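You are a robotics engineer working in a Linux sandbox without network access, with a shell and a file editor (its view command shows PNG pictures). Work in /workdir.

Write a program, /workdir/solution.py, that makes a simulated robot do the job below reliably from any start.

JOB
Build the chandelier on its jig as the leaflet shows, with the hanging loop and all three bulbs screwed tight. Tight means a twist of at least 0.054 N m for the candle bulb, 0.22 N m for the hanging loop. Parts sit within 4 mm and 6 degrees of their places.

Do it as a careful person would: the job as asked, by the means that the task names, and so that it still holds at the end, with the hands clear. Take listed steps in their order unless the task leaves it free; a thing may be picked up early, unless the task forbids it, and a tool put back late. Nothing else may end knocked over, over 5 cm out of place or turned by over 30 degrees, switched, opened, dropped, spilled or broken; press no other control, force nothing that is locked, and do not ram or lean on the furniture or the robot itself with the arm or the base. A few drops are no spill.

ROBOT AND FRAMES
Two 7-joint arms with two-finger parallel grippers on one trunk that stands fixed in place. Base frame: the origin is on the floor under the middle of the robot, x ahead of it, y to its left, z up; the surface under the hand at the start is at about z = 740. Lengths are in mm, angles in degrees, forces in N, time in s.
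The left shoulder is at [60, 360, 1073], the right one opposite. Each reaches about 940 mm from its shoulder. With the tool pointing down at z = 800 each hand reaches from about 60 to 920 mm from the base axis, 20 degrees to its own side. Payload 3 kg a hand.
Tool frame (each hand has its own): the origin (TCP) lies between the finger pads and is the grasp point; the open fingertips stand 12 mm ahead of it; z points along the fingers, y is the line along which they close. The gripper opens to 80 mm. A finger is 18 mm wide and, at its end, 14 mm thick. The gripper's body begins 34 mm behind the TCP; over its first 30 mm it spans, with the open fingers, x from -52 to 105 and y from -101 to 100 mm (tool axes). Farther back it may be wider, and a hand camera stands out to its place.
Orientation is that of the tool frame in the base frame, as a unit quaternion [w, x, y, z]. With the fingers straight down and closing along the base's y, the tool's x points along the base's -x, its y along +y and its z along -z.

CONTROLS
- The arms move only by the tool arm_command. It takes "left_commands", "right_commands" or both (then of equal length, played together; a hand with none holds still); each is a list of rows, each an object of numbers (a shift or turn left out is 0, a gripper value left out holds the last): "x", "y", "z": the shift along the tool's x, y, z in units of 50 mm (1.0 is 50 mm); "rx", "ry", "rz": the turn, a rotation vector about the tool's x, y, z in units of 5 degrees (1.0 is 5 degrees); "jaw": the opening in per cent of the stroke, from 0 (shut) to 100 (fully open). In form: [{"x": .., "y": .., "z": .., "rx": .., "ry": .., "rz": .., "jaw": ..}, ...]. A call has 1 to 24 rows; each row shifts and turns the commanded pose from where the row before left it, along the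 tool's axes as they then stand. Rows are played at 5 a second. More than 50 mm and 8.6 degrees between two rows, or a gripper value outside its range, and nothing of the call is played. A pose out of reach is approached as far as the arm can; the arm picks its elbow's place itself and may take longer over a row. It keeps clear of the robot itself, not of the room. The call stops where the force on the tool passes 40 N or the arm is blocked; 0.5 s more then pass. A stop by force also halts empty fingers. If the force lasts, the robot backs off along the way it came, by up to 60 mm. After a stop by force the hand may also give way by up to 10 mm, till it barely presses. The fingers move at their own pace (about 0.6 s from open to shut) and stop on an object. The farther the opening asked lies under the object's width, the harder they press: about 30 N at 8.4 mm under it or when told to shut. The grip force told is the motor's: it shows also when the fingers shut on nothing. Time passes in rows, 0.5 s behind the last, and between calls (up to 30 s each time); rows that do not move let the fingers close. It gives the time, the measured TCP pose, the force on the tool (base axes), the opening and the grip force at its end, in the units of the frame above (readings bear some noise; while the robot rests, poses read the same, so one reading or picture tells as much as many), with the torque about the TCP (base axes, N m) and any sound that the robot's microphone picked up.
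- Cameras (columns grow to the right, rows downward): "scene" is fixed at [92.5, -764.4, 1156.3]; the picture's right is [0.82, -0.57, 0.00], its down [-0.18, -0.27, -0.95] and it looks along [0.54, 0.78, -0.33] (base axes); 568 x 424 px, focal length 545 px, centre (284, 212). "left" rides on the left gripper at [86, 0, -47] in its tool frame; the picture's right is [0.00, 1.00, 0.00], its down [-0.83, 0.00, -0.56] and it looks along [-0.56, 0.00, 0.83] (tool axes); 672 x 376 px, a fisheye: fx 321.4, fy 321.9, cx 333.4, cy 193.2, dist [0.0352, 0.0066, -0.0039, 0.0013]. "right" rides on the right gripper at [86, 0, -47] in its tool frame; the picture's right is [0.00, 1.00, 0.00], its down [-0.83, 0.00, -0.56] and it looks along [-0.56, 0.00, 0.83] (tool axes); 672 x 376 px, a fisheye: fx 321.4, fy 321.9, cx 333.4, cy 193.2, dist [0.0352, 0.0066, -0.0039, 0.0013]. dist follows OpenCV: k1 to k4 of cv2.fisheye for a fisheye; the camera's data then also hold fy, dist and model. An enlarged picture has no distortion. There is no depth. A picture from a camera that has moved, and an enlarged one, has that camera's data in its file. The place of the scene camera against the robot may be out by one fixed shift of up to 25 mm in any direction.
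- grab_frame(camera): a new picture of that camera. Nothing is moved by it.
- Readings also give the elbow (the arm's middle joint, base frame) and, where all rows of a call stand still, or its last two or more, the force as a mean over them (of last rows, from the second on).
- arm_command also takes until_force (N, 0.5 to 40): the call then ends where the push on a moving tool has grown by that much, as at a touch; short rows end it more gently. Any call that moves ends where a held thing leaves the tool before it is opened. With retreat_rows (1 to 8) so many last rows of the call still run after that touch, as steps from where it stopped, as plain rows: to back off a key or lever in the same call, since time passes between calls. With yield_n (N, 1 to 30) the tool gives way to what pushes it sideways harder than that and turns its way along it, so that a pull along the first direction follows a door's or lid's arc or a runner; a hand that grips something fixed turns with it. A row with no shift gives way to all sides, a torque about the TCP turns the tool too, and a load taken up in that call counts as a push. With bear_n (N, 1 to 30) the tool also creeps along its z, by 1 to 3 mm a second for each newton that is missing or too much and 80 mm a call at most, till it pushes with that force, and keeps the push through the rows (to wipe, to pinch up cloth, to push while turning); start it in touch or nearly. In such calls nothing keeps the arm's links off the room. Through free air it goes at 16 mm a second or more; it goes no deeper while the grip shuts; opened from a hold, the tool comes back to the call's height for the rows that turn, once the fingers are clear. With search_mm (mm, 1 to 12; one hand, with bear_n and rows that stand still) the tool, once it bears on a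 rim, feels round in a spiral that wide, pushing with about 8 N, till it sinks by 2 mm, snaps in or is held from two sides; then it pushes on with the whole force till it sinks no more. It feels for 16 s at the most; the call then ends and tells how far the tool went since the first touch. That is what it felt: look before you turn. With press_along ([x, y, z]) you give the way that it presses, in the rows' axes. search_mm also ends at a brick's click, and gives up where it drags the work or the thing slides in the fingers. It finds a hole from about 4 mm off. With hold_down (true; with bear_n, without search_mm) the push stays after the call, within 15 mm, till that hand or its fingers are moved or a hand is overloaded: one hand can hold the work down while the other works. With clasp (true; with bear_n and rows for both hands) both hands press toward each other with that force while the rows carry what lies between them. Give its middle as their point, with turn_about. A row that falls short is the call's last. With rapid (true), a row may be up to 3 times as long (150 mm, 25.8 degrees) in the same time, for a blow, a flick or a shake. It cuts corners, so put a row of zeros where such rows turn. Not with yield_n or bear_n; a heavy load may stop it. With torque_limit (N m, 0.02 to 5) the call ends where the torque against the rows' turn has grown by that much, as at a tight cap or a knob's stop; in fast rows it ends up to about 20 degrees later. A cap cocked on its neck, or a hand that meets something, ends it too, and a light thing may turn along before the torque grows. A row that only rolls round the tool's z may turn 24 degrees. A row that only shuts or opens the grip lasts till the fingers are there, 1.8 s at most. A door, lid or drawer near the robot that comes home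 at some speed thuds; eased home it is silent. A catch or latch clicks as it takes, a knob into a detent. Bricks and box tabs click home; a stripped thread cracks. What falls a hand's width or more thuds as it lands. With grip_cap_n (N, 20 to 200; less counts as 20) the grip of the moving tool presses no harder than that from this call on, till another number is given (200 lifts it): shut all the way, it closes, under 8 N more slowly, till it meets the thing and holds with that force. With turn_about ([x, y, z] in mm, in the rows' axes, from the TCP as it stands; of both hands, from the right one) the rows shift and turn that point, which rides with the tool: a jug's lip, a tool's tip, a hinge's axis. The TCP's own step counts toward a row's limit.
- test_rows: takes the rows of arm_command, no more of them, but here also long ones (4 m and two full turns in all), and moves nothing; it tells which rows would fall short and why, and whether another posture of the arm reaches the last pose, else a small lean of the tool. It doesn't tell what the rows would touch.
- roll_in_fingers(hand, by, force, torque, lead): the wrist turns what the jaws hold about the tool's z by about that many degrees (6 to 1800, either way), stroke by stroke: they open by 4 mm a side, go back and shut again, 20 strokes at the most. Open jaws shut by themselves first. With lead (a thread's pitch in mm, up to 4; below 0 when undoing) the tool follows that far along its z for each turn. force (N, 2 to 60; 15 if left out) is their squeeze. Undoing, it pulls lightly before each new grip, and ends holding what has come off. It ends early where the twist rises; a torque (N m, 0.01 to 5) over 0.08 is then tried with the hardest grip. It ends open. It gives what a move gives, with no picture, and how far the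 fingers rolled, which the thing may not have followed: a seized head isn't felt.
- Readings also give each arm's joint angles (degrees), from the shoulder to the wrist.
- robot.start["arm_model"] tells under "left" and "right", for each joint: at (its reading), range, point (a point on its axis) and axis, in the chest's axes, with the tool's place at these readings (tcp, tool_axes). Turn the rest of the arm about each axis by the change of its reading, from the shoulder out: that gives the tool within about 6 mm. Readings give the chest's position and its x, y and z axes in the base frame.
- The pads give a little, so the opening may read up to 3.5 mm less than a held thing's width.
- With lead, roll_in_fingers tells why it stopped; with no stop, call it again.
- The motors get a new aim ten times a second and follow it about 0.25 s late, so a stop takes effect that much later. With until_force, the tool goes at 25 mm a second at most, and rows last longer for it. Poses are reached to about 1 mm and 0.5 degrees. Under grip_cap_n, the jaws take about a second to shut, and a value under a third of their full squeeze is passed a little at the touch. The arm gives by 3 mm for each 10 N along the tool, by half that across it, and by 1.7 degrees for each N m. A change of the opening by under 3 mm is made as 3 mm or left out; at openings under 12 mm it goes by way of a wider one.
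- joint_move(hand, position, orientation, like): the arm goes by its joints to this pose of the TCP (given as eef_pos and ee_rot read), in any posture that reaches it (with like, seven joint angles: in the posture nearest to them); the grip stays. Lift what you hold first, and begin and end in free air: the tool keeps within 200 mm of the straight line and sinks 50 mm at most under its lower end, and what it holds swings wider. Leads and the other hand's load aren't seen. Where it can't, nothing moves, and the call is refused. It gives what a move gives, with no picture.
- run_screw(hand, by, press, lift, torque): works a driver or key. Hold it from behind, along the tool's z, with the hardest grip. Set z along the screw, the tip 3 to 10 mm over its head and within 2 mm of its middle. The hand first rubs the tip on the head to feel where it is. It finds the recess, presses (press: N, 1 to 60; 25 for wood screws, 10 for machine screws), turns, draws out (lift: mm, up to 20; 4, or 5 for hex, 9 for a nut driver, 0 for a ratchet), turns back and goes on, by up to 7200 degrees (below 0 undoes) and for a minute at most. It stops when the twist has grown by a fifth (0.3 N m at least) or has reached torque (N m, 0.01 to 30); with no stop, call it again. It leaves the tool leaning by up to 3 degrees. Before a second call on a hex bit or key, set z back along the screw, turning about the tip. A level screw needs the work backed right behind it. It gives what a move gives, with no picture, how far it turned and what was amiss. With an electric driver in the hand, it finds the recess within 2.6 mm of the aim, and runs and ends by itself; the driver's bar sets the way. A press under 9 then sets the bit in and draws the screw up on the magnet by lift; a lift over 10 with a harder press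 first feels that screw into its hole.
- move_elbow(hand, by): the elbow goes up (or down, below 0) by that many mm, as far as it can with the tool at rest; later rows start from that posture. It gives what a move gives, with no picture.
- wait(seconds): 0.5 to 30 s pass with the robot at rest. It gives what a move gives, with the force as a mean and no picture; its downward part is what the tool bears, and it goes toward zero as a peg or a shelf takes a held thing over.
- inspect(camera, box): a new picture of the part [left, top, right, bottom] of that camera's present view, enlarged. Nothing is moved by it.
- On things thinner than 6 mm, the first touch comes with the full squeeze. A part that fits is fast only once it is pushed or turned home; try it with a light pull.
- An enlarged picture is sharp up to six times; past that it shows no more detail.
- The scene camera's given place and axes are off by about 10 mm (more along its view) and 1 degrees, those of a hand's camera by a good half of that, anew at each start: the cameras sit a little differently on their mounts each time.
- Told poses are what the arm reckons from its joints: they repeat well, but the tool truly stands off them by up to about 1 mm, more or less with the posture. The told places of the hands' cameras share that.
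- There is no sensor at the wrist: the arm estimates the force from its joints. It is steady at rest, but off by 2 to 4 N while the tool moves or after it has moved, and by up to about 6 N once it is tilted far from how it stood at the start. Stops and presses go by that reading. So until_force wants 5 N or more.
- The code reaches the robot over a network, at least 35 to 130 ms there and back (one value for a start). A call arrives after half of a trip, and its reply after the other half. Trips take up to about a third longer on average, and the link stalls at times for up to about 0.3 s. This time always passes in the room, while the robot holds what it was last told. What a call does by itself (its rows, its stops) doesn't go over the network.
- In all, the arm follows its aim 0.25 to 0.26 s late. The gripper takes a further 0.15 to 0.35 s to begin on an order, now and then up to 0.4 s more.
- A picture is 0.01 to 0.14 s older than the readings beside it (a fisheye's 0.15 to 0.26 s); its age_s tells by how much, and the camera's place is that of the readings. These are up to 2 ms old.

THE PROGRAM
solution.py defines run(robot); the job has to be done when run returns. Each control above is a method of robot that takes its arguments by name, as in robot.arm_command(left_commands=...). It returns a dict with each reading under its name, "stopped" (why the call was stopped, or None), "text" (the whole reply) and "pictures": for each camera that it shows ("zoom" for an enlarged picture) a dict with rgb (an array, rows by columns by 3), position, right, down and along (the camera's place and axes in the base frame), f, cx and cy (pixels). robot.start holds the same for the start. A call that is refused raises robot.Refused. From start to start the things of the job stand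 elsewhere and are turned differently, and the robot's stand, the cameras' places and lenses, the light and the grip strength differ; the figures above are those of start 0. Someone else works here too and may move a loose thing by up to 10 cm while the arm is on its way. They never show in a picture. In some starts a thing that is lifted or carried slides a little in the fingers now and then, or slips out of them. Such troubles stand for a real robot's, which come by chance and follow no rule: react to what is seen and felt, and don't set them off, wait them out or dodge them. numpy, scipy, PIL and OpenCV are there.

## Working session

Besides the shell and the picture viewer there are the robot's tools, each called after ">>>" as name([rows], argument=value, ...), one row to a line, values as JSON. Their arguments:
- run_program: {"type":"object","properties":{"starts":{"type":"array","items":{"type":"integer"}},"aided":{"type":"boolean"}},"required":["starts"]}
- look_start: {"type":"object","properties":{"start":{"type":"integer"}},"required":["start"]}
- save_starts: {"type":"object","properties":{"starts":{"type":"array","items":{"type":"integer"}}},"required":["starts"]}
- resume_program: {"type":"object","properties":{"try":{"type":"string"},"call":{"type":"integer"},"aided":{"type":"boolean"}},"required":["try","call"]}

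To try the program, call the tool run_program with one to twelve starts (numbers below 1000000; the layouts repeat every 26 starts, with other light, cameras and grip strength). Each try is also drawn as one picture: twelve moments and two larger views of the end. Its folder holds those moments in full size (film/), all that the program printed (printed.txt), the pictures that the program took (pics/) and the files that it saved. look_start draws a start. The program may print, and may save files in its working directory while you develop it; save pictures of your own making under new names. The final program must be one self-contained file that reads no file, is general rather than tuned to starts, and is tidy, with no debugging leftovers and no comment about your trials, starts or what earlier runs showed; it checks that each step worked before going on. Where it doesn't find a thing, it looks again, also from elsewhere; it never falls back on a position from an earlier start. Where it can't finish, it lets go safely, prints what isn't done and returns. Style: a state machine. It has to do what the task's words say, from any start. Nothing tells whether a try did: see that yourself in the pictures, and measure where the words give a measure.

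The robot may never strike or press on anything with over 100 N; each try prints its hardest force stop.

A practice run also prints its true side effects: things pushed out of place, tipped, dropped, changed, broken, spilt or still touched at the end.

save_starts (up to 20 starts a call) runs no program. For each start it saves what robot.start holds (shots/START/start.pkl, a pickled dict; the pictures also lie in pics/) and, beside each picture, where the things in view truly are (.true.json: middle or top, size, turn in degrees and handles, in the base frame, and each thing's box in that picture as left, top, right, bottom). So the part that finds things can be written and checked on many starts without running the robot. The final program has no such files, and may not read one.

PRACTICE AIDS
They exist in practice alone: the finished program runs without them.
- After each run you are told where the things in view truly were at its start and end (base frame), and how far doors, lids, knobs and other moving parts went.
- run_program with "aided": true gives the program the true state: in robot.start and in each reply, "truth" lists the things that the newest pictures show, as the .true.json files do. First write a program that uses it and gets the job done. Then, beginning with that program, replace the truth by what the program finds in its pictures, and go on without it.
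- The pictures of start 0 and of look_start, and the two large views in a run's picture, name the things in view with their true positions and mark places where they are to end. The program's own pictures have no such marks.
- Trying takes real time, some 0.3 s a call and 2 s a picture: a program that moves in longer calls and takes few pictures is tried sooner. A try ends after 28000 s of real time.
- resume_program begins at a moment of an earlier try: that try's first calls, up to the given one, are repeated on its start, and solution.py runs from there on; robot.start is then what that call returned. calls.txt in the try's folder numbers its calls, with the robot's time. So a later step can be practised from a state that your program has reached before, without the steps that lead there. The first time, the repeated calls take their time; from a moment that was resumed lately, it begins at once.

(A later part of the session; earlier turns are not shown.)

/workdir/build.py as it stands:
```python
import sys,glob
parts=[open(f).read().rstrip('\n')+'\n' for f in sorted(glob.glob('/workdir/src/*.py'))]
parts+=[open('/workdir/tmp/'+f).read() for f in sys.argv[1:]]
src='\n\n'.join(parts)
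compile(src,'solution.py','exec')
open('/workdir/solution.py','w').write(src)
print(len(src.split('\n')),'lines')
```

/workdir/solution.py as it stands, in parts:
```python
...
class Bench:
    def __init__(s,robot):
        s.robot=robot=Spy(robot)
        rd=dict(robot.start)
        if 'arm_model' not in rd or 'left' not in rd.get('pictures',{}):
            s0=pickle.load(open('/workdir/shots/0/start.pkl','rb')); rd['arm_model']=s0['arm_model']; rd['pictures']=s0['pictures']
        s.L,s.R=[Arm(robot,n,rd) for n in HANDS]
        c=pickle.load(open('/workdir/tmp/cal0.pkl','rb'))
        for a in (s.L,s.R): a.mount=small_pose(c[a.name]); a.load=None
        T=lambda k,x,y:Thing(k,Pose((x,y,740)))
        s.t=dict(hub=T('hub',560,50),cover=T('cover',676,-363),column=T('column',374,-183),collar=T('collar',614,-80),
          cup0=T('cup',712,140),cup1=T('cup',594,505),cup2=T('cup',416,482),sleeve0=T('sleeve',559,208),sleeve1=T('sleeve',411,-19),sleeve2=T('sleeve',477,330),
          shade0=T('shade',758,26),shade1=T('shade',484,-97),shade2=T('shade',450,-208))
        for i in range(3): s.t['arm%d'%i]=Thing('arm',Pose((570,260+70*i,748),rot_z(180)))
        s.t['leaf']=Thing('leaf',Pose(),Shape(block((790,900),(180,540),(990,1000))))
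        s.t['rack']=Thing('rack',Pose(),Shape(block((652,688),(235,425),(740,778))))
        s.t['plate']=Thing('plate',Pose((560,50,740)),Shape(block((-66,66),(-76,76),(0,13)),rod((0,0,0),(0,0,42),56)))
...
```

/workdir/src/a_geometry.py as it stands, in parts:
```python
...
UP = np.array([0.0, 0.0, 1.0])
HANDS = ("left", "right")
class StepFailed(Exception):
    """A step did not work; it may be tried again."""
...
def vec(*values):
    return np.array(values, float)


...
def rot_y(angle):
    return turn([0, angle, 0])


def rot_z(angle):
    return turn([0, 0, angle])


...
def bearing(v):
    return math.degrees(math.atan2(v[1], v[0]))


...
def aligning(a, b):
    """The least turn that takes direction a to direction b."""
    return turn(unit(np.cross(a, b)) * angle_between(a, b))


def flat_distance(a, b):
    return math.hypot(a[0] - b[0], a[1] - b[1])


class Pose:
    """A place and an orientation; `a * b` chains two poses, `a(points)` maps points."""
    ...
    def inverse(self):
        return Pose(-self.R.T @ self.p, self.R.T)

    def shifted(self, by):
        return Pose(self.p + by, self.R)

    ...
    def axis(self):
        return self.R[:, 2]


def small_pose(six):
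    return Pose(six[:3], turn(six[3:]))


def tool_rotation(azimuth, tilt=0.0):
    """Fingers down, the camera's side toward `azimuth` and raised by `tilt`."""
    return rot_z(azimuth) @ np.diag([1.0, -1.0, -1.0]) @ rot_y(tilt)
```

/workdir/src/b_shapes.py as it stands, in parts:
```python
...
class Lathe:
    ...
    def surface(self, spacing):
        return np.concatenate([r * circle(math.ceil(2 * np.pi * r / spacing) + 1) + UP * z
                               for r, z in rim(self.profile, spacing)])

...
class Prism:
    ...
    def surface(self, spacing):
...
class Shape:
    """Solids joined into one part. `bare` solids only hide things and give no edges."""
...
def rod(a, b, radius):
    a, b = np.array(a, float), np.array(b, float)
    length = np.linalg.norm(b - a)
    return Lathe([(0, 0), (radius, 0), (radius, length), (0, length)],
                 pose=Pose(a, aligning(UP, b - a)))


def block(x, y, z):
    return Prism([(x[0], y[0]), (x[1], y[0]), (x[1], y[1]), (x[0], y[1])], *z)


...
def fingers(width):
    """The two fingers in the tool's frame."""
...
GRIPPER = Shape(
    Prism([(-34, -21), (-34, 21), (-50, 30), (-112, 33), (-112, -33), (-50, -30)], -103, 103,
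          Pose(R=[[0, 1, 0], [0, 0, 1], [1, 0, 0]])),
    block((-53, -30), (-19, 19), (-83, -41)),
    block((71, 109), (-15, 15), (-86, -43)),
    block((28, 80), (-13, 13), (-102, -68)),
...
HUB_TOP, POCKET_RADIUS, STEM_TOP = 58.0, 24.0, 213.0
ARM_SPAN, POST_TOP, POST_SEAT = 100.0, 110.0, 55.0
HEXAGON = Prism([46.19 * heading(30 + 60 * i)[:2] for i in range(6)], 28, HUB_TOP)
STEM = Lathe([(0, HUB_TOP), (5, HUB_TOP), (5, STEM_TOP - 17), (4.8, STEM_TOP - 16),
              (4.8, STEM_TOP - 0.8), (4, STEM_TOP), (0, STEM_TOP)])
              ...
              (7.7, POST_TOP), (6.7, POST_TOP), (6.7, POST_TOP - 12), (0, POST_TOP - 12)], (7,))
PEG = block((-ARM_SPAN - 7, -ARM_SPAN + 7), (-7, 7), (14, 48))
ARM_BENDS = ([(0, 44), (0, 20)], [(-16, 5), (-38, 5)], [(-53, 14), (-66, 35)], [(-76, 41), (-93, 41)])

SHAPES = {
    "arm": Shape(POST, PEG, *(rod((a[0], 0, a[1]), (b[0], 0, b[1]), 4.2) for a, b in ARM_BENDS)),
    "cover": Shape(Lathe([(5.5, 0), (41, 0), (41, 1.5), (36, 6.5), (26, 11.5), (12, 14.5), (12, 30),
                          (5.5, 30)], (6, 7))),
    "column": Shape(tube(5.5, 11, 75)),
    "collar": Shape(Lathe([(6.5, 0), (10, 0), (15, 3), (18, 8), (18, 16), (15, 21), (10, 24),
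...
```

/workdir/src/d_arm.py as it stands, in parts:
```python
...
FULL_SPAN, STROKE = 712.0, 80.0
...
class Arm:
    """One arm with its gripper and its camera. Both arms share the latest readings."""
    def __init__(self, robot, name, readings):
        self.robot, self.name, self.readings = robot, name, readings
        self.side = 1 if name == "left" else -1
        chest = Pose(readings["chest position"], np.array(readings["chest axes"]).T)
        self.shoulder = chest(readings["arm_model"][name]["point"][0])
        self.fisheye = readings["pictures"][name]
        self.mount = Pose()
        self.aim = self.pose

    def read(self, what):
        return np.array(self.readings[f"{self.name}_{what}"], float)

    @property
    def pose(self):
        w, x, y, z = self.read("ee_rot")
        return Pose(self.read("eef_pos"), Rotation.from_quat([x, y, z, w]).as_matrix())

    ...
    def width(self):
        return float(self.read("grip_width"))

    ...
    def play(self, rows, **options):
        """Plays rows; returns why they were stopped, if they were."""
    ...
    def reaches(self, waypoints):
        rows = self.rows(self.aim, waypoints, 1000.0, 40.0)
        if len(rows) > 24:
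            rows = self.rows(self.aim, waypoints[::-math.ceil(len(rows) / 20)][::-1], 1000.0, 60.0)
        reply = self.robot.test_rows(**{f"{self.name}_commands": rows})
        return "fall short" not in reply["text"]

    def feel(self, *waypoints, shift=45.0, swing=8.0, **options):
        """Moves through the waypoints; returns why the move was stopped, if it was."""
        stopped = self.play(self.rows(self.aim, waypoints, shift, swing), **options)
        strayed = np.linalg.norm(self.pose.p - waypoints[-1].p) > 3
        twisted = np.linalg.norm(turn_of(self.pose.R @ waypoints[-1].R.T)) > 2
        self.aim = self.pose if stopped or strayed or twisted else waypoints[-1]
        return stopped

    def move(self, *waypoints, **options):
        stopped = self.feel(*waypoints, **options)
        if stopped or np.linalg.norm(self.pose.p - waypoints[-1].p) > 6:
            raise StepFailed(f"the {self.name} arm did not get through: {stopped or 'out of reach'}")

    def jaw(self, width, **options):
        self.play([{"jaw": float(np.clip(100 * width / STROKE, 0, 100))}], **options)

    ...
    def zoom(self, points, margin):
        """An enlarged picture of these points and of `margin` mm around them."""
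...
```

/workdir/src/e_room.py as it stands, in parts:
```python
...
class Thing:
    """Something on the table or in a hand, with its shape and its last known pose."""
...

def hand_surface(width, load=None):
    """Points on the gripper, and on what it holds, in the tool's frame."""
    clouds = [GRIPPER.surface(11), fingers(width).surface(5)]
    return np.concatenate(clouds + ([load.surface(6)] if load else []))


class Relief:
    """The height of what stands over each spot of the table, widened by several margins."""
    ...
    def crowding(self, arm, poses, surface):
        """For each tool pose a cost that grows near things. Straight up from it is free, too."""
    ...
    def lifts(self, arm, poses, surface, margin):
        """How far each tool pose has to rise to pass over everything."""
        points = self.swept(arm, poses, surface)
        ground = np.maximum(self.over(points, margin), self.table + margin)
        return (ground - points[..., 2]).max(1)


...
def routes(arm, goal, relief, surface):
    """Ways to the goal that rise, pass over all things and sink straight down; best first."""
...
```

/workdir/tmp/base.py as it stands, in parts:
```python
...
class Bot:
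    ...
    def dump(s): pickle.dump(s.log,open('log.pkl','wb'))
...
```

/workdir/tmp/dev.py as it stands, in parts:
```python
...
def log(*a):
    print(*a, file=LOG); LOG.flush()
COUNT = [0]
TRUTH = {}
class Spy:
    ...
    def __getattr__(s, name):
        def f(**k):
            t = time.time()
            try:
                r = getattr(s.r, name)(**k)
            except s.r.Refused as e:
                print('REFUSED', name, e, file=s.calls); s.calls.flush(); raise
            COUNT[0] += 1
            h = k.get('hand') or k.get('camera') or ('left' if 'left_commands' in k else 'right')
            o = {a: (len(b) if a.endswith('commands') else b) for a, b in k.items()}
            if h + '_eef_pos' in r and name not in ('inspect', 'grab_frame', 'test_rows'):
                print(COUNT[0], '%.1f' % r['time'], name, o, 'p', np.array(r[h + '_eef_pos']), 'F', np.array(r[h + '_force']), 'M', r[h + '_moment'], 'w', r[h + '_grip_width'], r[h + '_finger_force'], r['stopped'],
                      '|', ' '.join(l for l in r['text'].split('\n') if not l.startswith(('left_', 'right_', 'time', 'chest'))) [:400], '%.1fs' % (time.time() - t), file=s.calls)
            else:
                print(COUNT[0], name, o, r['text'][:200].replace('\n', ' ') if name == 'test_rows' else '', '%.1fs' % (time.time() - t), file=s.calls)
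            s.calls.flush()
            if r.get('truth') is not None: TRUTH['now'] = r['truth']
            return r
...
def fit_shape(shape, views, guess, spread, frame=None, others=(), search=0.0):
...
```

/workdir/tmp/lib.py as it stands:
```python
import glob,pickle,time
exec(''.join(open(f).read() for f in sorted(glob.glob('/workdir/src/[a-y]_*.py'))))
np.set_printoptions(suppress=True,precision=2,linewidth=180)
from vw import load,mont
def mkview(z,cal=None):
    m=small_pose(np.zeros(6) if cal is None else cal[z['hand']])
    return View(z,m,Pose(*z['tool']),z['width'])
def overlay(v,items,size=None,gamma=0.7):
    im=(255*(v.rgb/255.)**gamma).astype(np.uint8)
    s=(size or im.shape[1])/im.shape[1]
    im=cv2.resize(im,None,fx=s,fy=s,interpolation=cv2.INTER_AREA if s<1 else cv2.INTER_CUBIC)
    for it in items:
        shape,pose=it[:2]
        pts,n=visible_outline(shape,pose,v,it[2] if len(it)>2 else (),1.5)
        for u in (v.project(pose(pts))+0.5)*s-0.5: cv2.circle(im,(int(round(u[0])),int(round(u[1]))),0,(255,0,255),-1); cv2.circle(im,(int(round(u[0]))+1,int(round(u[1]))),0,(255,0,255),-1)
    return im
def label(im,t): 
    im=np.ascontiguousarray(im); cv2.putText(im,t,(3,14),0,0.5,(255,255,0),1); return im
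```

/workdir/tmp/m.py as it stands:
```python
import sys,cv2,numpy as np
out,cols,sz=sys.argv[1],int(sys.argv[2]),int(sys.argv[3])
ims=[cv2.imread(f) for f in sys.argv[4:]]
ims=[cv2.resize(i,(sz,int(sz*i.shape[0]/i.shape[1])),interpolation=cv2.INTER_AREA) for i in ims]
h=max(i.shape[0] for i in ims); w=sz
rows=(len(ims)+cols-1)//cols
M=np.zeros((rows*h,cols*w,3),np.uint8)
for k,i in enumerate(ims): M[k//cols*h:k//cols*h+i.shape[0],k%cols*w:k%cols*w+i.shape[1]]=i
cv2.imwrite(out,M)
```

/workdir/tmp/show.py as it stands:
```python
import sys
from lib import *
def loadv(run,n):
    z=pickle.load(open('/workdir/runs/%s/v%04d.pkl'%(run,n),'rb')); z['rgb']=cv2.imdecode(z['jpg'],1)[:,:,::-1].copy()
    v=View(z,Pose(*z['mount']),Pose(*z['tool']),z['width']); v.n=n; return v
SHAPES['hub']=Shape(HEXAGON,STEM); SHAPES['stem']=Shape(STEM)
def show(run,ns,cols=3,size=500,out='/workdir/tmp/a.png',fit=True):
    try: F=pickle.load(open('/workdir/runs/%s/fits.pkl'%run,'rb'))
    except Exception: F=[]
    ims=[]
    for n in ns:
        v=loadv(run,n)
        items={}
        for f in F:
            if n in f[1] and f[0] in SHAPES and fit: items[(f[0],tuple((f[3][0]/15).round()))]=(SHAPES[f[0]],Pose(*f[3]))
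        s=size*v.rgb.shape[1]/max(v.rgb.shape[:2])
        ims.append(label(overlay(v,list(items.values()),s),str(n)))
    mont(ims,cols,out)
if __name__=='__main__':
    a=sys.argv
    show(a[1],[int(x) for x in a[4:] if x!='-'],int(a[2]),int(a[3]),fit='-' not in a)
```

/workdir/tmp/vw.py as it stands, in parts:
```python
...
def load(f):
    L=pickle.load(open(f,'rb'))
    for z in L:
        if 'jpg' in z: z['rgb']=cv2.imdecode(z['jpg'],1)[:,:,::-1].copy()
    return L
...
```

```bash
cd /workdir; python3 - <<'E'
s=open('src/b_shapes.py').read()
s=s.replace('PEG = block((-ARM_SPAN - 7, -ARM_SPAN + 7), (-7, 7), (14, 48))','PEG = block((-ARM_SPAN - 7, -ARM_SPAN + 7), (-7, 7), (15, 48))')
s=s.replace('[(-53, 14), (-66, 35)]','[(-51, 14), (-65, 34)]')
s=s.replace('''SHAPES = {
''','''SHAPES = {
    "hub": Shape(HEXAGON, STEM, bare=(rod((0, 0, 0), (0, 0, 42), 56),
                                      block((-66, 66), (-76, 76), (0, 12)))),
''')
open('src/b_shapes.py','w').write(s)
s=open('src/d_arm.py').read()
s=s.replace('''        self.aim = self.pose

''','''        self.aim = self.pose
        self.load = self.grip = None
        self.parked = False

''',1)
open('src/d_arm.py','w').write(s)
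s=open('src/e_room.py').read()
s=s.replace('''def hand_surface(width, load=None):
    """Points on the gripper, and on what it holds, in the tool's frame."""
    clouds = [GRIPPER.surface(11), fingers(width).surface(5)]
    return np.concatenate(clouds + ([load.surface(6)] if load else []))
''','''def hand_surface(width, load=None, grip=None):
    """Points on the gripper, and on what it holds, in the tool's frame."""
    clouds = [GRIPPER.surface(11), fingers(width).surface(5)]
    return np.concatenate(clouds + ([grip(load.shape.surface(6))] if load else []))
''')
open('src/e_room.py','w').write(s)
E
cat > src/f_workshop.py <<'E'
# ---------------------------------------------------------------------------------------------
# The workshop: what is known of the table, and safe travel over it
# ---------------------------------------------------------------------------------------------

TABLE = 740.0


class Workshop:
    def __init__(self, robot):
        readings = dict(robot.start)
        self.arms = [Arm(robot, name, readings) for name in HANDS]
        self.things = []
        self.hub = None

    def other(self, arm):
        return self.arms[1 - self.arms.index(arm)]

    def standing(self, *without):
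        held = [arm.load for arm in self.arms]
        return [thing for thing in self.things if thing not in without and thing not in held]

    def relief(self, *without, extra=()):
        return Relief(TABLE, [thing.surface(2.5) for thing in self.standing(*without)] + list(extra))

    def travel(self, arm, goal):
        """Takes the hand over all things to the goal, with the other hand out of the way."""
        self.park(self.other(arm))
        self.fly(arm, goal)

    def fly(self, arm, goal):
        arm.parked = False
        other = self.other(arm)
        relief = self.relief(extra=[other.pose(hand_surface(other.width, other.load, other.grip))])
        for way in routes(arm, goal, relief, hand_surface(arm.width, arm.load, arm.grip)):
            if arm.reaches(way):
                return arm.move(*way, goal)
        raise StepFailed(f"no way for the {arm.name} arm")

    def park(self, arm):
        if not arm.parked:
            middle = self.hub.pose.p[1] if self.hub else 0.0
            place = (300, middle + arm.side * 450, TABLE + 340)
            self.fly(arm, Pose(place, tool_rotation(180)))
            arm.parked = True

    def around(self, thing, view):
        """The shapes and poses of the things that may hide this one in the view."""
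        nearby = []
        for other in self.standing(thing):
            if flat_distance(other.pose.p, thing.pose.p) < 170:
                nearby.append((other.shape, other.pose))
        for arm in self.arms:
            if arm.load and arm.load is not thing:
                nearby.append((arm.load.shape, arm.pose * arm.grip))
        return nearby
E
cat > src/h_handling.py <<'E'
# ---------------------------------------------------------------------------------------------
# Handling parts
# ---------------------------------------------------------------------------------------------

# Where a part is held when it stands (top) and when it lies (side): height on its axis, width.
Hold = namedtuple("Hold", "height width")
TOP_HOLDS = {"arm": Hold(101, 17), "cover": Hold(28, 24), "column": Hold(71, 22),
             "collar": Hold(14, 36), "loop": Hold(33, 32), "cup": Hold(15, 60),
             "sleeve": Hold(42, 25), "bulb": Hold(42, 32), "shade": Hold(96, 54)}
SIDE_HOLDS = {"loop": Hold(6, 24), "bulb": Hold(6, 11), "column": Hold(30, 22),
              "sleeve": Hold(14, 25), "shade": Hold(55, 54)}
AZIMUTHS = np.arange(0, 360, 10.0)

# A seat: the thing that takes a part, the part's pose on it, and how far it goes on once entered.
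Seat = namedtuple("Seat", "host offset depth")


def opening_for(hold):
    return min(hold.width + 18, STROKE)


def sight(shop, arm, thing, spread, search=0.0, points=None):
    points = thing.surface(8) if points is None else points
    view = arm.zoom(points, 6 + search)
    frame = Pose(points.mean(0))
    fit = fit_shape(thing.shape, [view], thing.pose, spread, frame, shop.around(thing, view), search)
    return fit


def check_grip(shop, arm):
    part = arm.load
    part.pose = arm.pose * arm.grip
    view = arm.zoom(part.surface(8), 8)
    spread = [1.5, 0.7, 1.0, 1, 2, 3 if part.kind == "arm" else 0]
    fit = fit_shape(part.shape, [view], part.pose, spread, arm.pose, shop.around(part, view), 3)
    part.pose = fit.pose
    arm.grip = arm.pose.inverse() * fit.pose
    return fit


def pick(shop, arm, part, tool, hold):
    arm.jaw(opening_for(hold))
    above = part.surface(8)[:, 2].max() + 32 - tool.p[2]
    shop.travel(arm, tool.shifted(UP * above))
    lying = part.pose.axis[2] < 0.7
    before = part.pose
    spread = [4, 4, 1, 5, 5, 8] if lying else [4, 4, 0.7, 0, 0, 2 if part.kind == "arm" else 0]
    part.pose = sight(shop, arm, part, spread, 8).pose
    point = vec(0, 0, hold.height)
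    swing = bearing(part.pose.axis) - bearing(before.axis) if lying else 0
    tool = Pose(tool.p + part.pose(point) - before(point), rot_z(swing) @ tool.R)
    tool.p[2] = max(tool.p[2], TABLE + 13.5)
    arm.move(tool.shifted(UP * (above - 10)))
    if arm.feel(tool, shift=5, until_force=8):
        raise StepFailed("blocked")
    arm.jaw(0)
    arm.load, arm.grip = part, arm.pose.inverse() * part.pose
    arm.grip.p[1] -= arm.grip(point)[1]
    arm.move(arm.aim.shifted(UP * 35), shift=12)


def release(shop, arm, width, rise):
    arm.load.pose = arm.pose * arm.grip
    arm.jaw(width)
    arm.load = arm.grip = None
    arm.move(arm.aim.shifted(UP * rise), shift=20)


def holding_at(arm, goal, tool):
    """The tool pose nearest to `tool` that puts the held part at the goal."""
    if arm.load.kind != "arm":
        now = tool * arm.grip
        goal = Pose(goal.p, aligning(now.axis, goal.axis) @ now.R)
    return goal * arm.grip.inverse()


def home_in(arm, tool, way, heights):
    """Nears the tool pose from above in steps that each take out the error of the last."""
    for height in heights:
        target = tool.shifted(way * height)
        arm.feel(Pose(arm.aim.p + target.p - arm.pose.p, target.R @ arm.pose.R.T @ arm.aim.R),
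                 shift=12)


def hand_over_poses(giver_in_part, take, tilt):
    pass
E
cat > tmp/x0.py <<'E'
SHAPES['stem']=Shape(STEM)
def bench(robot,state=None):
    robot=Spy(robot); robot.start=rd=dict(robot.start)
    if 'arm_model' not in rd or 'left' not in rd.get('pictures',{}):
        s0=pickle.load(open('/workdir/shots/0/start.pkl','rb')); rd['arm_model']=s0['arm_model']; rd['pictures']=s0['pictures']
    s=Workshop(robot); s.robot=robot
    c=pickle.load(open('/workdir/tmp/cal0.pkl','rb'))
    for a in s.arms: a.mount=small_pose(c[a.name])
    T=lambda k,x,y:Thing(k,Pose((x,y,739.5)))
    s.t=dict(hub=T('hub',558,50),cover=T('cover',676,-363),column=T('column',374,-183),collar=T('collar',614,-80),
      cup0=T('cup',712,140),cup1=T('cup',594,505),cup2=T('cup',416,482),sleeve0=T('sleeve',559,208),sleeve1=T('sleeve',411,-19),sleeve2=T('sleeve',477,330),
      shade0=T('shade',758,26),shade1=T('shade',484,-97),shade2=T('shade',450,-208))
    for i in range(3): s.t['arm%d'%i]=Thing('arm',Pose((568,260+70*i,747.5),rot_z(180)))
    s.t['leaf']=Thing('leaf',Pose(),Shape(block((790,900),(180,540),(998,1000))))
    s.t['rack']=Thing('rack',Pose(),Shape(block((652,688),(235,425),(740,778))))
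    R=rot_z(64)@rot_y(90); s.t['bulb0']=Thing('bulb',Pose(vec(419,96,756)-R[:,2]*32,R))
    if state:
        for k,(p,R) in pickle.load(open('/workdir/runs/'+state,'rb')).items():
            if k in s.t: s.t[k].pose=Pose(p,R)
            else: s.t[k]=Thing(k.rstrip('0123456789'),Pose(p,R))
    s.things=list(s.t.values()); s.hub=s.t['hub']
    for a in s.arms: a.parked=abs(a.pose.p[1])>380 and a.pose.p[2]>1050
    return s
def save(s,name):
    pickle.dump({k:(t.pose.p,t.pose.R) for k,t in s.t.items()},open(name+'.pkl','wb')); log('== saved',name,'at call',COUNT[0])
def st(a,tag=''):
    log('  ',tag,a.name,a.pose.p,'F',a.read('force'),'M',a.readings[a.name+'_moment'],'w %.1f'%a.width,a.read('finger_force'),'t',a.readings['time'])
def tr(name):
    t=TRUTH.get('now') or []
    t=t['things'] if isinstance(t,dict) else t
    log('   truth',[(x['centre'],x['yaw'],x['tilt']) for x in t if name in x['name']])
def best(s,a,poses,width,*without):
    c=s.relief(*without).crowding(a,poses,hand_surface(width)); i=int(np.argmin(c)); log('   best',i,c[i],'feasible',np.isfinite(c).sum()); return poses[i]
def top_pick(s,a,part,tilt=0,azs=AZIMUTHS):
    h=TOP_HOLDS[part.kind]
    pick(s,a,part,best(s,a,[Pose(part.pose((0,0,h.height)),tool_rotation(z,tilt)) for z in azs],opening_for(h),part),h); st(a,'picked '+part.kind)
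def put(s,a,x,y):
    part=a.load; h=TOP_HOLDS[part.kind]; check_grip(s,a)
    tool=best(s,a,[Pose((x,y,739.5),rot_z(z))*a.grip.inverse() for z in AZIMUTHS],opening_for(h))
    s.travel(a,tool.shifted(UP*12)); a.move(tool.shifted(UP*5),shift=5); log(a.feel(tool.shifted(-UP*5),shift=1.5,until_force=5)); st(a,'put'); release(s,a,opening_for(h),45)
def seat(s,a,S,azs=AZIMUTHS,screw=False):
    part=a.load; h=TOP_HOLDS[part.kind]; check_grip(s,a)
    goal=S.host.pose*S.offset
    poses=[goal*Pose(R=rot_z(z))*a.grip.inverse() for z in ([0] if part.kind=='arm' else azs)]
    surf=hand_surface(opening_for(h))
    drop=np.maximum(Relief(TABLE,[S.host.surface(2)]).lifts(a,poses,surf,3),0)
    poses=[p.shifted(UP*d) for p,d in zip(poses,drop)]
    c=s.relief(S.host).crowding(a,poses,surf)+drop*0.2; i=int(np.argmin(c)); tool=poses[i]; drop=drop[i]; log('   place',i,c[i],'drop',drop)
    s.travel(a,tool.shifted(UP*(S.depth-drop+(45 if part.kind in('cover','cup') else 25))))
    check_grip(s,a); tr(part.kind)
    rim=goal((-100,0,15+S.depth)) if part.kind=='arm' else goal((0,0,S.depth))
    pts=S.host.surface(5); pts=pts[np.linalg.norm(pts-rim,axis=1)<(70 if part.kind=='arm' else 45)]
    S.host.pose=sight(s,a,S.host,[2,2,0.5,0.3,0.3,1],3,pts).pose
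    goal=S.host.pose*S.offset; tool=holding_at(a,goal,a.aim)
    home_in(a,tool,goal.axis,[S.depth+d for d in (14,8,3)]); log('   err',a.pose.p-tool.p-goal.axis*(S.depth+3)); 
    a.zoom(np.array([rim]),20)
    if screw: return tool
    left=lambda:(a.pose.p-tool.p)[2]
    end=lambda:a.aim.shifted(-goal.axis*(left()-drop+(3 if drop==0 else 0)))
    r=a.feel(a.aim.shifted(-goal.axis*8),end(),shift=2.5,until_force=5); st(a,'in'); log('   left',left(),bool(r))
    if r and left()>S.depth-5:
        r=a.play([{}]*2,bear_n=5,search_mm=2.5); a.aim=a.pose; st(a,'search'); log('   left',left(),a.pose.p-tool.p,r)
    release(s,a,opening_for(h),45+drop); part.pose=Pose(goal.p,part.pose.R)
    sight(s,a,part,[1,1,3,1,1,1],5); tr(part.kind)
def run(robot):
    try: experiment(robot)
    except Exception: log(traceback.format_exc()); print('EXC')
E
cat > tmp/x2.py <<'E'
def experiment(robot):
    s=bench(robot); L,R=s.arms; t=s.t; hub=s.hub
    pocket=lambda ang:Seat(hub,Pose(R=rot_z(ang))*Pose((124,0,23)),20)
    for i in (0,1): t['arm%d'%i].pose=hub.pose*pocket(120*i).offset
    top_pick(s,R,t['shade1']); put(s,R,400,-400); save(s,'a')
    top_pick(s,L,t['arm2'],0,[110,120]); seat(s,L,pocket(240)); save(s,'b')
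    top_pick(s,R,t['cover'],45); seat(s,R,Seat(hub,Pose((0,0,71)),STEM_TOP-71)); save(s,'c')
    top_pick(s,R,t['column']); seat(s,R,Seat(hub,Pose((0,0,101)),STEM_TOP-101)); save(s,'d')
    top_pick(s,R,t['collar']); seat(s,R,Seat(hub,Pose((0,0,176)),STEM_TOP-176)); save(s,'e')
E
python3 build.py dev.py x0.py x2.py; tail -3 runs/011_start0/calls.txt | cut -c1-200
```

```text
1049 lines
62 93.2 s arm_command
63 94.2 s arm_command
64 94.4 s inspect
```

>>> resume_program(try="011_start0", call=64, aided=true)

```text
start 0: the program ran to its end; ended at 145 s after 30 calls; force stops 0; side effects: none; picture: runs/012_start0/film.png
truly, at the start (base frame, mm): chandelier arm middle [617.0, 260.0, 803.0], turned -180.0 degrees; brass cup middle [712.0, 140.0, 747.0], turned 62.0 degrees; candle sleeve middle [559.0, 208.0, 765.0], turned 173.0 degrees; glass shade middle [758.0, 26.0, 795.0], turned 4.0 degrees; chandelier arm middle [617.0, 330.0, 803.0], turned -180.0 degrees; brass cup middle [594.0, 505.0, 747.0], turned -76.0 degrees; candle sleeve middle [411.0, -19.0, 765.0], turned 6.0 degrees; glass shade middle [484.0, -97.0, 795.0], turned -119.0 degrees; chandelier arm middle [617.0, 400.0, 803.0], turned -180.0 degrees; brass cup middle [416.0, 482.0, 747.0], turned 149.0 degrees; candle sleeve middle [477.0, 330.0, 765.0], turned 36.0 degrees; glass shade middle [450.0, -208.0, 795.0], turned 84.0 degrees; hub cover middle [676.0, -363.0, 755.0], turned -179.0 degrees; stem column middle [374.0, -183.0, 777.0], turned -20.0 degrees; brass collar middle [614.0, -80.0, 752.0], turned 87.0 degrees; candle bulb middle [419.0, 96.0, 756.0], turned -26.0 degrees
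truly, at the end (base frame, mm): chandelier arm middle [638.0, 49.0, 818.0], turned 0.0 degrees; brass cup middle [712.0, 140.0, 747.0], turned 62.0 degrees; candle sleeve middle [559.0, 208.0, 765.0], turned 173.0 degrees; glass shade middle [758.0, 26.0, 795.0], turned 4.0 degrees; chandelier arm middle [521.0, 117.0, 818.0], turned 120.0 degrees; brass cup middle [594.0, 505.0, 747.0], turned -76.0 degrees; candle sleeve middle [411.0, -19.0, 765.0], turned 6.0 degrees; glass shade middle [401.0, -400.0, 795.0], turned 71.0 degrees; chandelier arm middle [616.0, 397.0, 803.0], turned -179.0 degrees; brass cup middle [416.0, 482.0, 747.0], turned 149.0 degrees; candle sleeve middle [477.0, 330.0, 765.0], turned 36.0 degrees; glass shade middle [450.0, -208.0, 795.0], turned 84.0 degrees; hub cover middle [676.0, -363.0, 755.0], turned -179.0 degrees; stem column middle [374.0, -183.0, 777.0], turned -20.0 degrees; brass collar middle [614.0, -80.0, 752.0], turned 87.0 degrees; candle bulb middle [419.0, 96.0, 756.0], turned -26.0 degrees
EXC
```

```bash
cd /workdir/runs/012_start0; cat dev.txt | cut -c1-200; tail -8 calls_dev.txt | cut -c1-400; grep -n "" calls.txt | tail -3
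```

```text
   best 16 1.7723193974446554 feasible 32
   fit shade [7] at [483.9 -97.8 739.3] d [-0.1 -0.8 -0.2] r [-0.  0.  0.] score 0.59
   picked shade right [483.2 -97.7 871.1] F [-0.7  1.3 -1.6] M [-0.1, -0.22, 0.05] w 53.2 30.3 t 112.9
   fit shade [12] at [483.7 -97.8 774.6] d [-0.1  0.1  0. ] r [0.2 0.1 0. ] score 0.74
   best 19 2.52517192280227 feasible 31
stopped in row 6 (right hand): the force on the tool changed by as much as was asked; the commanded pose now lies on the row's line, as far along as the tool got
   put right [ 401.  -400.5  836. ] F [-1.   0.   2.5] M [-0.05, -0.02, 0.07] w 53.1 30.0 t 124.1
== saved a at call 19
   best 0 1.6177049974161175 feasible 2
   fit arm [26] at [568.3 398.5 746.9] d [ 0.3 -1.5 -0.6] r [-0.   0.   0.4] score 0.52
Traceback (most recent call last):
  File "solution.py", line 1036, in run
    try: experiment(robot)
         ~~~~~~~~~~^^^^^^^
  File "solution.py", line 1045, in experiment
    top_pick(s,L,t['arm2'],0,[110,120]); seat(s,L,pocket(240)); save(s,'b')
    ~~~~~~~~^^^^^^^^^^^^^^^^^^^^^^^^^^^
  File "solution.py", line 1006, in top_pick
    pick(s,a,part,best(s,a,[Pose(part.pose((0,0,h.height)),tool_rotation(z,tilt)) for z in azs],opening_for(h),part),h); st(a,'picked '+part.kind)
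    ~~~~^^^^^^^^^^^^^^^^^^^^^^^^^^^^^^^^^^^^^^^^^^^^^^^^^^^^^^^^^^^^^^^^^^^^^^^^^^^^^^^^^^^^^^^^^^^^^^^^^^^^^^^^^^^^^^^
  File "solution.py", line 888, in pick
    arm.move(arm.aim.shifted(UP * 35), shift=12)
    ~~~~~~~~^^^^^^^^^^^^^^^^^^^^^^^^^^^^^^^^^^^^
  File "solution.py", line 633, in move
    raise StepFailed(f"the {self.name} arm did not get through: {stopped or 'out of reach'}")
<run_path>.StepFailed: the left arm did not get through: stopped in row 3 (left hand): the held thing left the tool; the commanded pose is now the measured one

23 134.7 arm_command {'right_commands': 3} p [ 300.4 -400.3 1081.2] F [-1.2  0.9  0. ] M [-0.08, -0.11, 0.0] w 72.1 0.1 None | right joints allow a turn about the tool's z of: [180.0, -250.0] 0.6s
24 test_rows {'left_commands': 15} every row is in reach 0.2s
25 138.7 arm_command {'left_commands': 16} p [566.6 400.  889.8] F [-0.7  2.   0.4] M [-0.01, -0.02, -0.1] w 35.4 0.1 None | left joints allow a turn about the tool's z of: [170.0, -190.0] 2.0s
26 inspect {'camera': 'left', 'box': [285, 109, 536, 301]}  1.1s
27 140.0 arm_command {'left_commands': 1} p [567.2 398.6 879.7] F [-0.4  0.2  0.2] M [-0.1, 0.0, -0.02] w 35.4 0.1 None | left joints allow a turn about the tool's z of: [170.0, -190.0] 0.7s
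28 142.1 arm_command {'left_commands': 7, 'until_force': 8} p [567.3 398.5 848.6] F [0.2 0.4 0.1] M [-0.01, 0.09, 0.01] w 35.4 0.2 None | left joints allow a turn about the tool's z of: [170.0, -230.0] 1.1s
29 143.5 arm_command {'left_commands': 1} p [567.6 398.6 848.9] F [0.8 0.2 0.6] M [-0.08, -0.05, -0.01] w 17.1 30.4 None | left joints allow a turn about the tool's z of: [170.0, -230.0] 1.1s
30 144.7 arm_command {'left_commands': 3} p [567.  399.  883.9] F [-1.9  1.4  0. ] M [-0.09, -0.36, -0.07] w 0.0 21.1 stopped in row 3 (left hand): the held thing left the tool; the commanded pose is now the measured one | left joints allow a turn about the tool's z of: [170.0, -190.0] stopped in row 3 (left hand): the held thing left the tool; the commanded pose is now the measured one 1.0s
92:92 142.1 s arm_command
93:93 143.5 s arm_command
94:94 144.7 s arm_command
```

```bash
cd /workdir/runs/012_start0; ls film; python3 ../../tmp/m.py ../../tmp/a.png 2 700 $(ls film/*.png | tail -4)
```

```text
00_0s.png
01_14s.png
02_26s.png
03_31s.png
04_42s.png
05_57s.png
06_71s.png
07_101s.png
08_113s.png
09_121s.png
10_135s.png
11_145s.png
```

View /workdir/runs/012_start0/film.png

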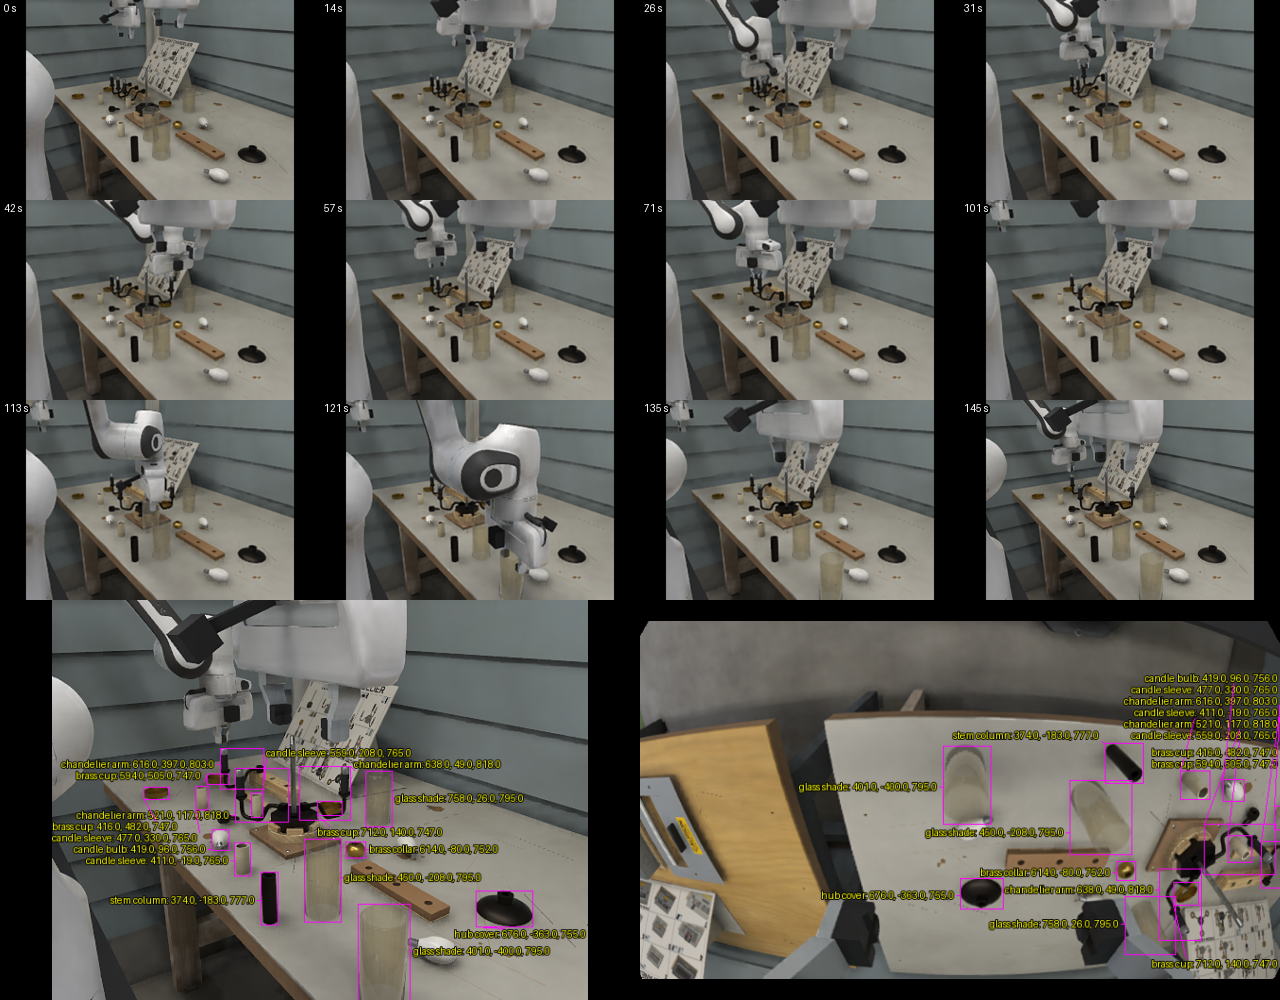

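```bash
cd /workdir; cat > tmp/x3.py <<'E'
def experiment(robot):
    s=bench(robot,'012_start0/a.pkl'); L,R=s.arms; t=s.t; hub=s.hub
    arm=t['arm2']
    for k in range(9):
        r=L.feel(L.aim.shifted(UP*4),shift=4); st(L,str(r)[:50]); 
        if k%2==1 or r: L.zoom(arm.surface(8),10); tr('arm')
        if r: break
E
python3 build.py dev.py x0.py x3.py
```

```text
1047 lines
```

>>> resume_program(try="012_start0", call=93, aided=true)

```text
start 0: the program ran to its end; ended at 152 s after 13 calls; force stops 0; side effects: lamp arm2 is still touched; picture: runs/013_start0/film.png
truly, at the start (base frame, mm): chandelier arm middle [617.0, 260.0, 803.0], turned -180.0 degrees; brass cup middle [712.0, 140.0, 747.0], turned 62.0 degrees; candle sleeve middle [559.0, 208.0, 765.0], turned 173.0 degrees; glass shade middle [758.0, 26.0, 795.0], turned 4.0 degrees; chandelier arm middle [617.0, 330.0, 803.0], turned -180.0 degrees; brass cup middle [594.0, 505.0, 747.0], turned -76.0 degrees; candle sleeve middle [411.0, -19.0, 765.0], turned 6.0 degrees; glass shade middle [484.0, -97.0, 795.0], turned -119.0 degrees; chandelier arm middle [617.0, 400.0, 803.0], turned -180.0 degrees; brass cup middle [416.0, 482.0, 747.0], turned 149.0 degrees; candle sleeve middle [477.0, 330.0, 765.0], turned 36.0 degrees; glass shade middle [450.0, -208.0, 795.0], turned 84.0 degrees; hub cover middle [676.0, -363.0, 755.0], turned -179.0 degrees; stem column middle [374.0, -183.0, 777.0], turned -20.0 degrees; brass collar middle [614.0, -80.0, 752.0], turned 87.0 degrees; candle bulb middle [419.0, 96.0, 756.0], turned -26.0 degrees
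truly, at the end (base frame, mm): chandelier arm middle [638.0, 49.0, 818.0], turned 0.0 degrees; brass cup middle [712.0, 140.0, 747.0], turned 62.0 degrees; candle sleeve middle [559.0, 208.0, 765.0], turned 173.0 degrees; glass shade middle [758.0, 26.0, 795.0], turned 4.0 degrees; chandelier arm middle [521.0, 117.0, 818.0], turned 120.0 degrees; brass cup middle [594.0, 505.0, 747.0], turned -76.0 degrees; candle sleeve middle [411.0, -19.0, 765.0], turned 6.0 degrees; glass shade middle [401.0, -400.0, 795.0], turned 71.0 degrees; chandelier arm middle [615.0, 400.0, 839.0], turned -179.0 degrees; brass cup middle [416.0, 482.0, 747.0], turned 149.0 degrees; candle sleeve middle [477.0, 330.0, 765.0], turned 36.0 degrees; glass shade middle [450.0, -208.0, 795.0], turned 84.0 degrees; hub cover middle [676.0, -363.0, 755.0], turned -179.0 degrees; stem column middle [374.0, -183.0, 777.0], turned -20.0 degrees; brass collar middle [614.0, -80.0, 752.0], turned 87.0 degrees; candle bulb middle [419.0, 96.0, 756.0], turned -26.0 degrees
```

```bash
cd /workdir/runs/013_start0; cat dev.txt | cut -c1-200
```

```text
   None left [567.8 398.8 852.5] F [ 1.8  1.9 -2. ] M [-0.07, 0.1, -0.17] w 17.1 29.6 t 144.3
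   None left [567.8 398.8 856.2] F [ 2.1  1.8 -3. ] M [-0.15, -0.08, -0.23] w 17.1 29.8 t 145.2
   truth [([638.0, 49.0, 818.0], 0.0, 1), ([521.0, 117.0, 818.0], 120.0, 1), ([616.0, 400.0, 811.0], -180.0, 1)]
   None left [567.8 399.  860. ] F [ 2.5  1.  -2.1] M [0.08, 0.19, -0.15] w 17.1 30.4 t 146.2
   None left [567.  398.4 864.5] F [-0.6  0.  -3.3] M [0.23, 0.13, -0.06] w 17.1 29.8 t 147.2
   truth [([638.0, 49.0, 818.0], 0.0, 1), ([521.0, 117.0, 818.0], 120.0, 1), ([615.0, 400.0, 819.0], -179.0, 1)]
   None left [567.1 398.3 867.9] F [-0.7  0.3 -1.4] M [0.13, 0.16, -0.16] w 17.1 30.1 t 148.2
   None left [567.  398.4 872.5] F [-1.7  2.3 -2.3] M [-0.13, -0.01, -0.18] w 17.1 30.3 t 149.0
   truth [([638.0, 49.0, 818.0], 0.0, 1), ([521.0, 117.0, 818.0], 120.0, 1), ([615.0, 400.0, 826.0], -179.0, 0)]
   None left [567.  398.4 876.5] F [-2.2  1.  -1.4] M [0.07, -0.13, -0.22] w 17.1 30.1 t 150.0
   None left [567.  398.5 880.7] F [-0.1 -0.4 -2. ] M [0.18, 0.0, -0.19] w 17.1 30.0 t 150.8
   truth [([638.0, 49.0, 818.0], 0.0, 1), ([521.0, 117.0, 818.0], 120.0, 1), ([615.0, 400.0, 835.0], -179.0, 0)]
   None left [567.1 398.5 884.6] F [-0.9  0.  -4.4] M [0.11, -0.17, -0.18] w 17.1 30.1 t 151.8
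```

```bash
cd /workdir; cat > tmp/x2.py <<'E'
def experiment(robot):
    s=bench(robot,'012_start0/a.pkl'); L,R=s.arms; t=s.t; hub=s.hub
    pocket=lambda ang:Seat(hub,Pose(R=rot_z(ang))*Pose((124,0,23)),20)
    top_pick(s,L,t['arm2'],0,[110,120]); seat(s,L,pocket(240)); save(s,'b')
    top_pick(s,R,t['cover'],45); seat(s,R,Seat(hub,Pose((0,0,71)),STEM_TOP-71)); save(s,'c')
    top_pick(s,R,t['column']); seat(s,R,Seat(hub,Pose((0,0,101)),STEM_TOP-101)); save(s,'d')
    top_pick(s,R,t['collar']); seat(s,R,Seat(hub,Pose((0,0,176)),STEM_TOP-176)); save(s,'e')
E
python3 build.py dev.py x0.py x2.py
```

```text
1047 lines
```

>>> resume_program(try="012_start0", call=94, aided=true)

```text
start 0: the program ran to its end; ended at 187 s after 31 calls; force stops 0; side effects: lamp dome is still touched; picture: runs/014_start0/film.png
truly, at the start (base frame, mm): chandelier arm middle [617.0, 260.0, 803.0], turned -180.0 degrees; brass cup middle [712.0, 140.0, 747.0], turned 62.0 degrees; candle sleeve middle [559.0, 208.0, 765.0], turned 173.0 degrees; glass shade middle [758.0, 26.0, 795.0], turned 4.0 degrees; chandelier arm middle [617.0, 330.0, 803.0], turned -180.0 degrees; brass cup middle [594.0, 505.0, 747.0], turned -76.0 degrees; candle sleeve middle [411.0, -19.0, 765.0], turned 6.0 degrees; glass shade middle [484.0, -97.0, 795.0], turned -119.0 degrees; chandelier arm middle [617.0, 400.0, 803.0], turned -180.0 degrees; brass cup middle [416.0, 482.0, 747.0], turned 149.0 degrees; candle sleeve middle [477.0, 330.0, 765.0], turned 36.0 degrees; glass shade middle [450.0, -208.0, 795.0], turned 84.0 degrees; hub cover middle [676.0, -363.0, 755.0], turned -179.0 degrees; stem column middle [374.0, -183.0, 777.0], turned -20.0 degrees; brass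 collar middle [614.0, -80.0, 752.0], turned 87.0 degrees; candle bulb middle [419.0, 96.0, 756.0], turned -26.0 degrees
truly, at the end (base frame, mm): chandelier arm middle [638.0, 49.0, 818.0], turned 0.0 degrees; brass cup middle [712.0, 140.0, 747.0], turned 62.0 degrees; candle sleeve middle [559.0, 208.0, 765.0], turned 173.0 degrees; glass shade middle [758.0, 26.0, 795.0], turned 4.0 degrees; chandelier arm middle [521.0, 117.0, 818.0], turned 120.0 degrees; brass cup middle [594.0, 506.0, 747.0], turned -75.0 degrees; candle sleeve middle [411.0, -19.0, 765.0], turned 6.0 degrees; glass shade middle [401.0, -400.0, 795.0], turned 71.0 degrees; chandelier arm middle [528.0, 491.0, 756.0], turned -104.0 degrees; brass cup middle [416.0, 482.0, 747.0], turned 149.0 degrees; candle sleeve middle [477.0, 330.0, 765.0], turned 36.0 degrees; glass shade middle [450.0, -208.0, 795.0], turned 84.0 degrees; hub cover middle [676.0, -363.0, 755.0], turned -179.0 degrees; stem column middle [374.0, -183.0, 777.0], turned -20.0 degrees; brass collar middle [614.0, -80.0, 752.0], turned 87.0 degrees; candle bulb middle [419.0, 96.0, 756.0], turned -26.0 degrees
EXC
```

```bash
cd /workdir/runs/014_start0; cat dev.txt | cut -c1-200
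```

```text
   best 0 1.6178154060391001 feasible 2
   fit arm [4] at [568.9 402.1 747.4] d [ 0.9  2.1 -0.1] r [-0.   0.   0.2] score 0.11
   picked arm left [569.7 402.1 883.8] F [ 0.9  1.  -2.1] M [-0.08, 0.16, -0.13] w 0.0 22.8 t 153.9
   fit arm [9] at [569.6 402.1 781.7] d [ 0.2 -0.7 -0.2] r [-0.6 -0.1  0.1] score 0.14
   place 0 1.1995099609315065 drop 0.0
   fit arm [13] at [495.7 -58.1 806.2] d [ 0.  -0.8  0. ] r [-0.3  0.1 -0.3] score 0.13
   truth [([638.0, 49.0, 818.0], 0.0, 1), ([521.0, 117.0, 818.0], 120.0, 1), ([528.0, 491.0, 756.0], -104.0, 94)]
   fit hub [14] at [558.4  49.6 739.1] d [ 0.4 -0.4 -0.4] r [ 0.1  0.2 -0.1] score 0.78
   err [ 0.7 -0.2  0.4]
   in left [497.3 -57.8 860.9] F [-1.4  0.7  1.2] M [0.14, -0.08, 0.01] w 0.0 23.1 t 168.3
   left -3.1956594757682524 False
   fit arm [22] at [496.3 -57.7 761.8] d [ 0.   0.  -0.2] r [-0.  0.  0.] score 0.13
   truth [([638.0, 49.0, 818.0], 0.0, 1), ([521.0, 117.0, 818.0], 120.0, 1), ([528.0, 491.0, 756.0], -104.0, 94)]
== saved b at call 22
   best 11 0.7546442678818823 feasible 36
   fit cover [29] at [ 676.3 -363.5  738.4] d [ 0.3 -0.5 -1.1] r [-0.  0.  0.] score 0.76
Traceback (most recent call last):
  File "solution.py", line 1036, in run
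    try: experiment(robot)
         ~~~~~~~~~~^^^^^^^
  File "solution.py", line 1044, in experiment
    top_pick(s,R,t['cover'],45); seat(s,R,Seat(hub,Pose((0,0,71)),STEM_TOP-71)); save(s,'c')
    ~~~~~~~~^^^^^^^^^^^^^^^^^^^
  File "solution.py", line 1006, in top_pick
    pick(s,a,part,best(s,a,[Pose(part.pose((0,0,h.height)),tool_rotation(z,tilt)) for z in azs],opening_for(h),part),h); st(a,'picked '+part.kind)
    ~~~~^^^^^^^^^^^^^^^^^^^^^^^^^^^^^^^^^^^^^^^^^^^^^^^^^^^^^^^^^^^^^^^^^^^^^^^^^^^^^^^^^^^^^^^^^^^^^^^^^^^^^^^^^^^^^^^
  File "solution.py", line 884, in pick
    raise StepFailed("blocked")
<run_path>.StepFailed: blocked
```

```bash
cd /workdir/runs/014_start0; head -5 calls_dev.txt | cut -c1-300; sed -n 90,99p calls.txt; ls film pics | head -40; cd ../../tmp; python3 show.py 014_start0 2 672 4 29; tail -3 ../runs/014_start0/calls_dev.txt | cut -c1-300
```

```text
1 146.1 arm_command {'left_commands': 1} p [567.6 398.5 883.7] F [-0.3  0.8 -2.3] M [-0.02, -0.05, -0.1] w 35.1 0.0 None | left joints allow a turn about the tool's z of: [170.0, -190.0] 0.7s
2 test_rows {'left_commands': 5} every row is in reach 0.1s
3 148.0 arm_command {'left_commands': 6} p [568.5 399.6 889.6] F [-0.8  0.7 -1.2] M [-0.04, -0.08, -0.1] w 35.1 0.0 None | left joints allow a turn about the tool's z of: [170.0, -190.0] 0.7s
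4 inspect {'camera': 'left', 'box': [280, 109, 533, 300]}  1.0s
5 149.4 arm_command {'left_commands': 1} p [570.3 401.6 879.9] F [-1.5  0.7 -0.6] M [-0.05, -0.13, -0.04] w 35.1 0.0 None | left joints allow a turn about the tool's z of: [170.0, -190.0] 0.5s
90 138.9 s inspect
91 140.0 s arm_command
92 142.1 s arm_command
93 143.5 s arm_command
94 144.8 s arm_command
95 146.1 s arm_command
96 146.2 s test_rows
97 148.0 s arm_command
98 148.2 s inspect
99 149.4 s arm_command
film:
00_142s.png
01_142s.png
02_151s.png
03_151s.png
04_160s.png
05_160s.png
06_170s.png
07_170s.png
08_180s.png
09_180s.png
10_187s.png
11_187s.png

pics:
121_zoom.json
121_zoom.png
127_zoom.json
127_zoom.png
132_zoom.json
132_zoom.png
133_zoom.json
133_zoom.png
137_zoom.json
137_zoom.png
142_zoom.json
142_zoom.png
150_zoom.json
150_zoom.png
29 inspect {'camera': 'right', 'box': [238, 200, 463, 376]}  1.2s
30 185.2 arm_command {'right_commands': 1} p [ 675.8 -363.1  789.5] F [-2.5  1.5  0.8] M [-0.04, -0.24, -0.09] w 42.1 0.1 None | right joints allow a turn about the tool's z of: [80.0, -290.0] 0.5s
31 187.2 arm_command {'right_commands': 5, 'until_force': 8} p [ 676.5 -362.7  769.7] F [-2.2  0.9  1.6] M [0.0, -0.29, -0.17] w 42.1 0.2 stopped in row 5 (right hand): the force on the tool changed by as much as was asked; the commanded pose now lies on the row's line, as far along as the tool got 
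```

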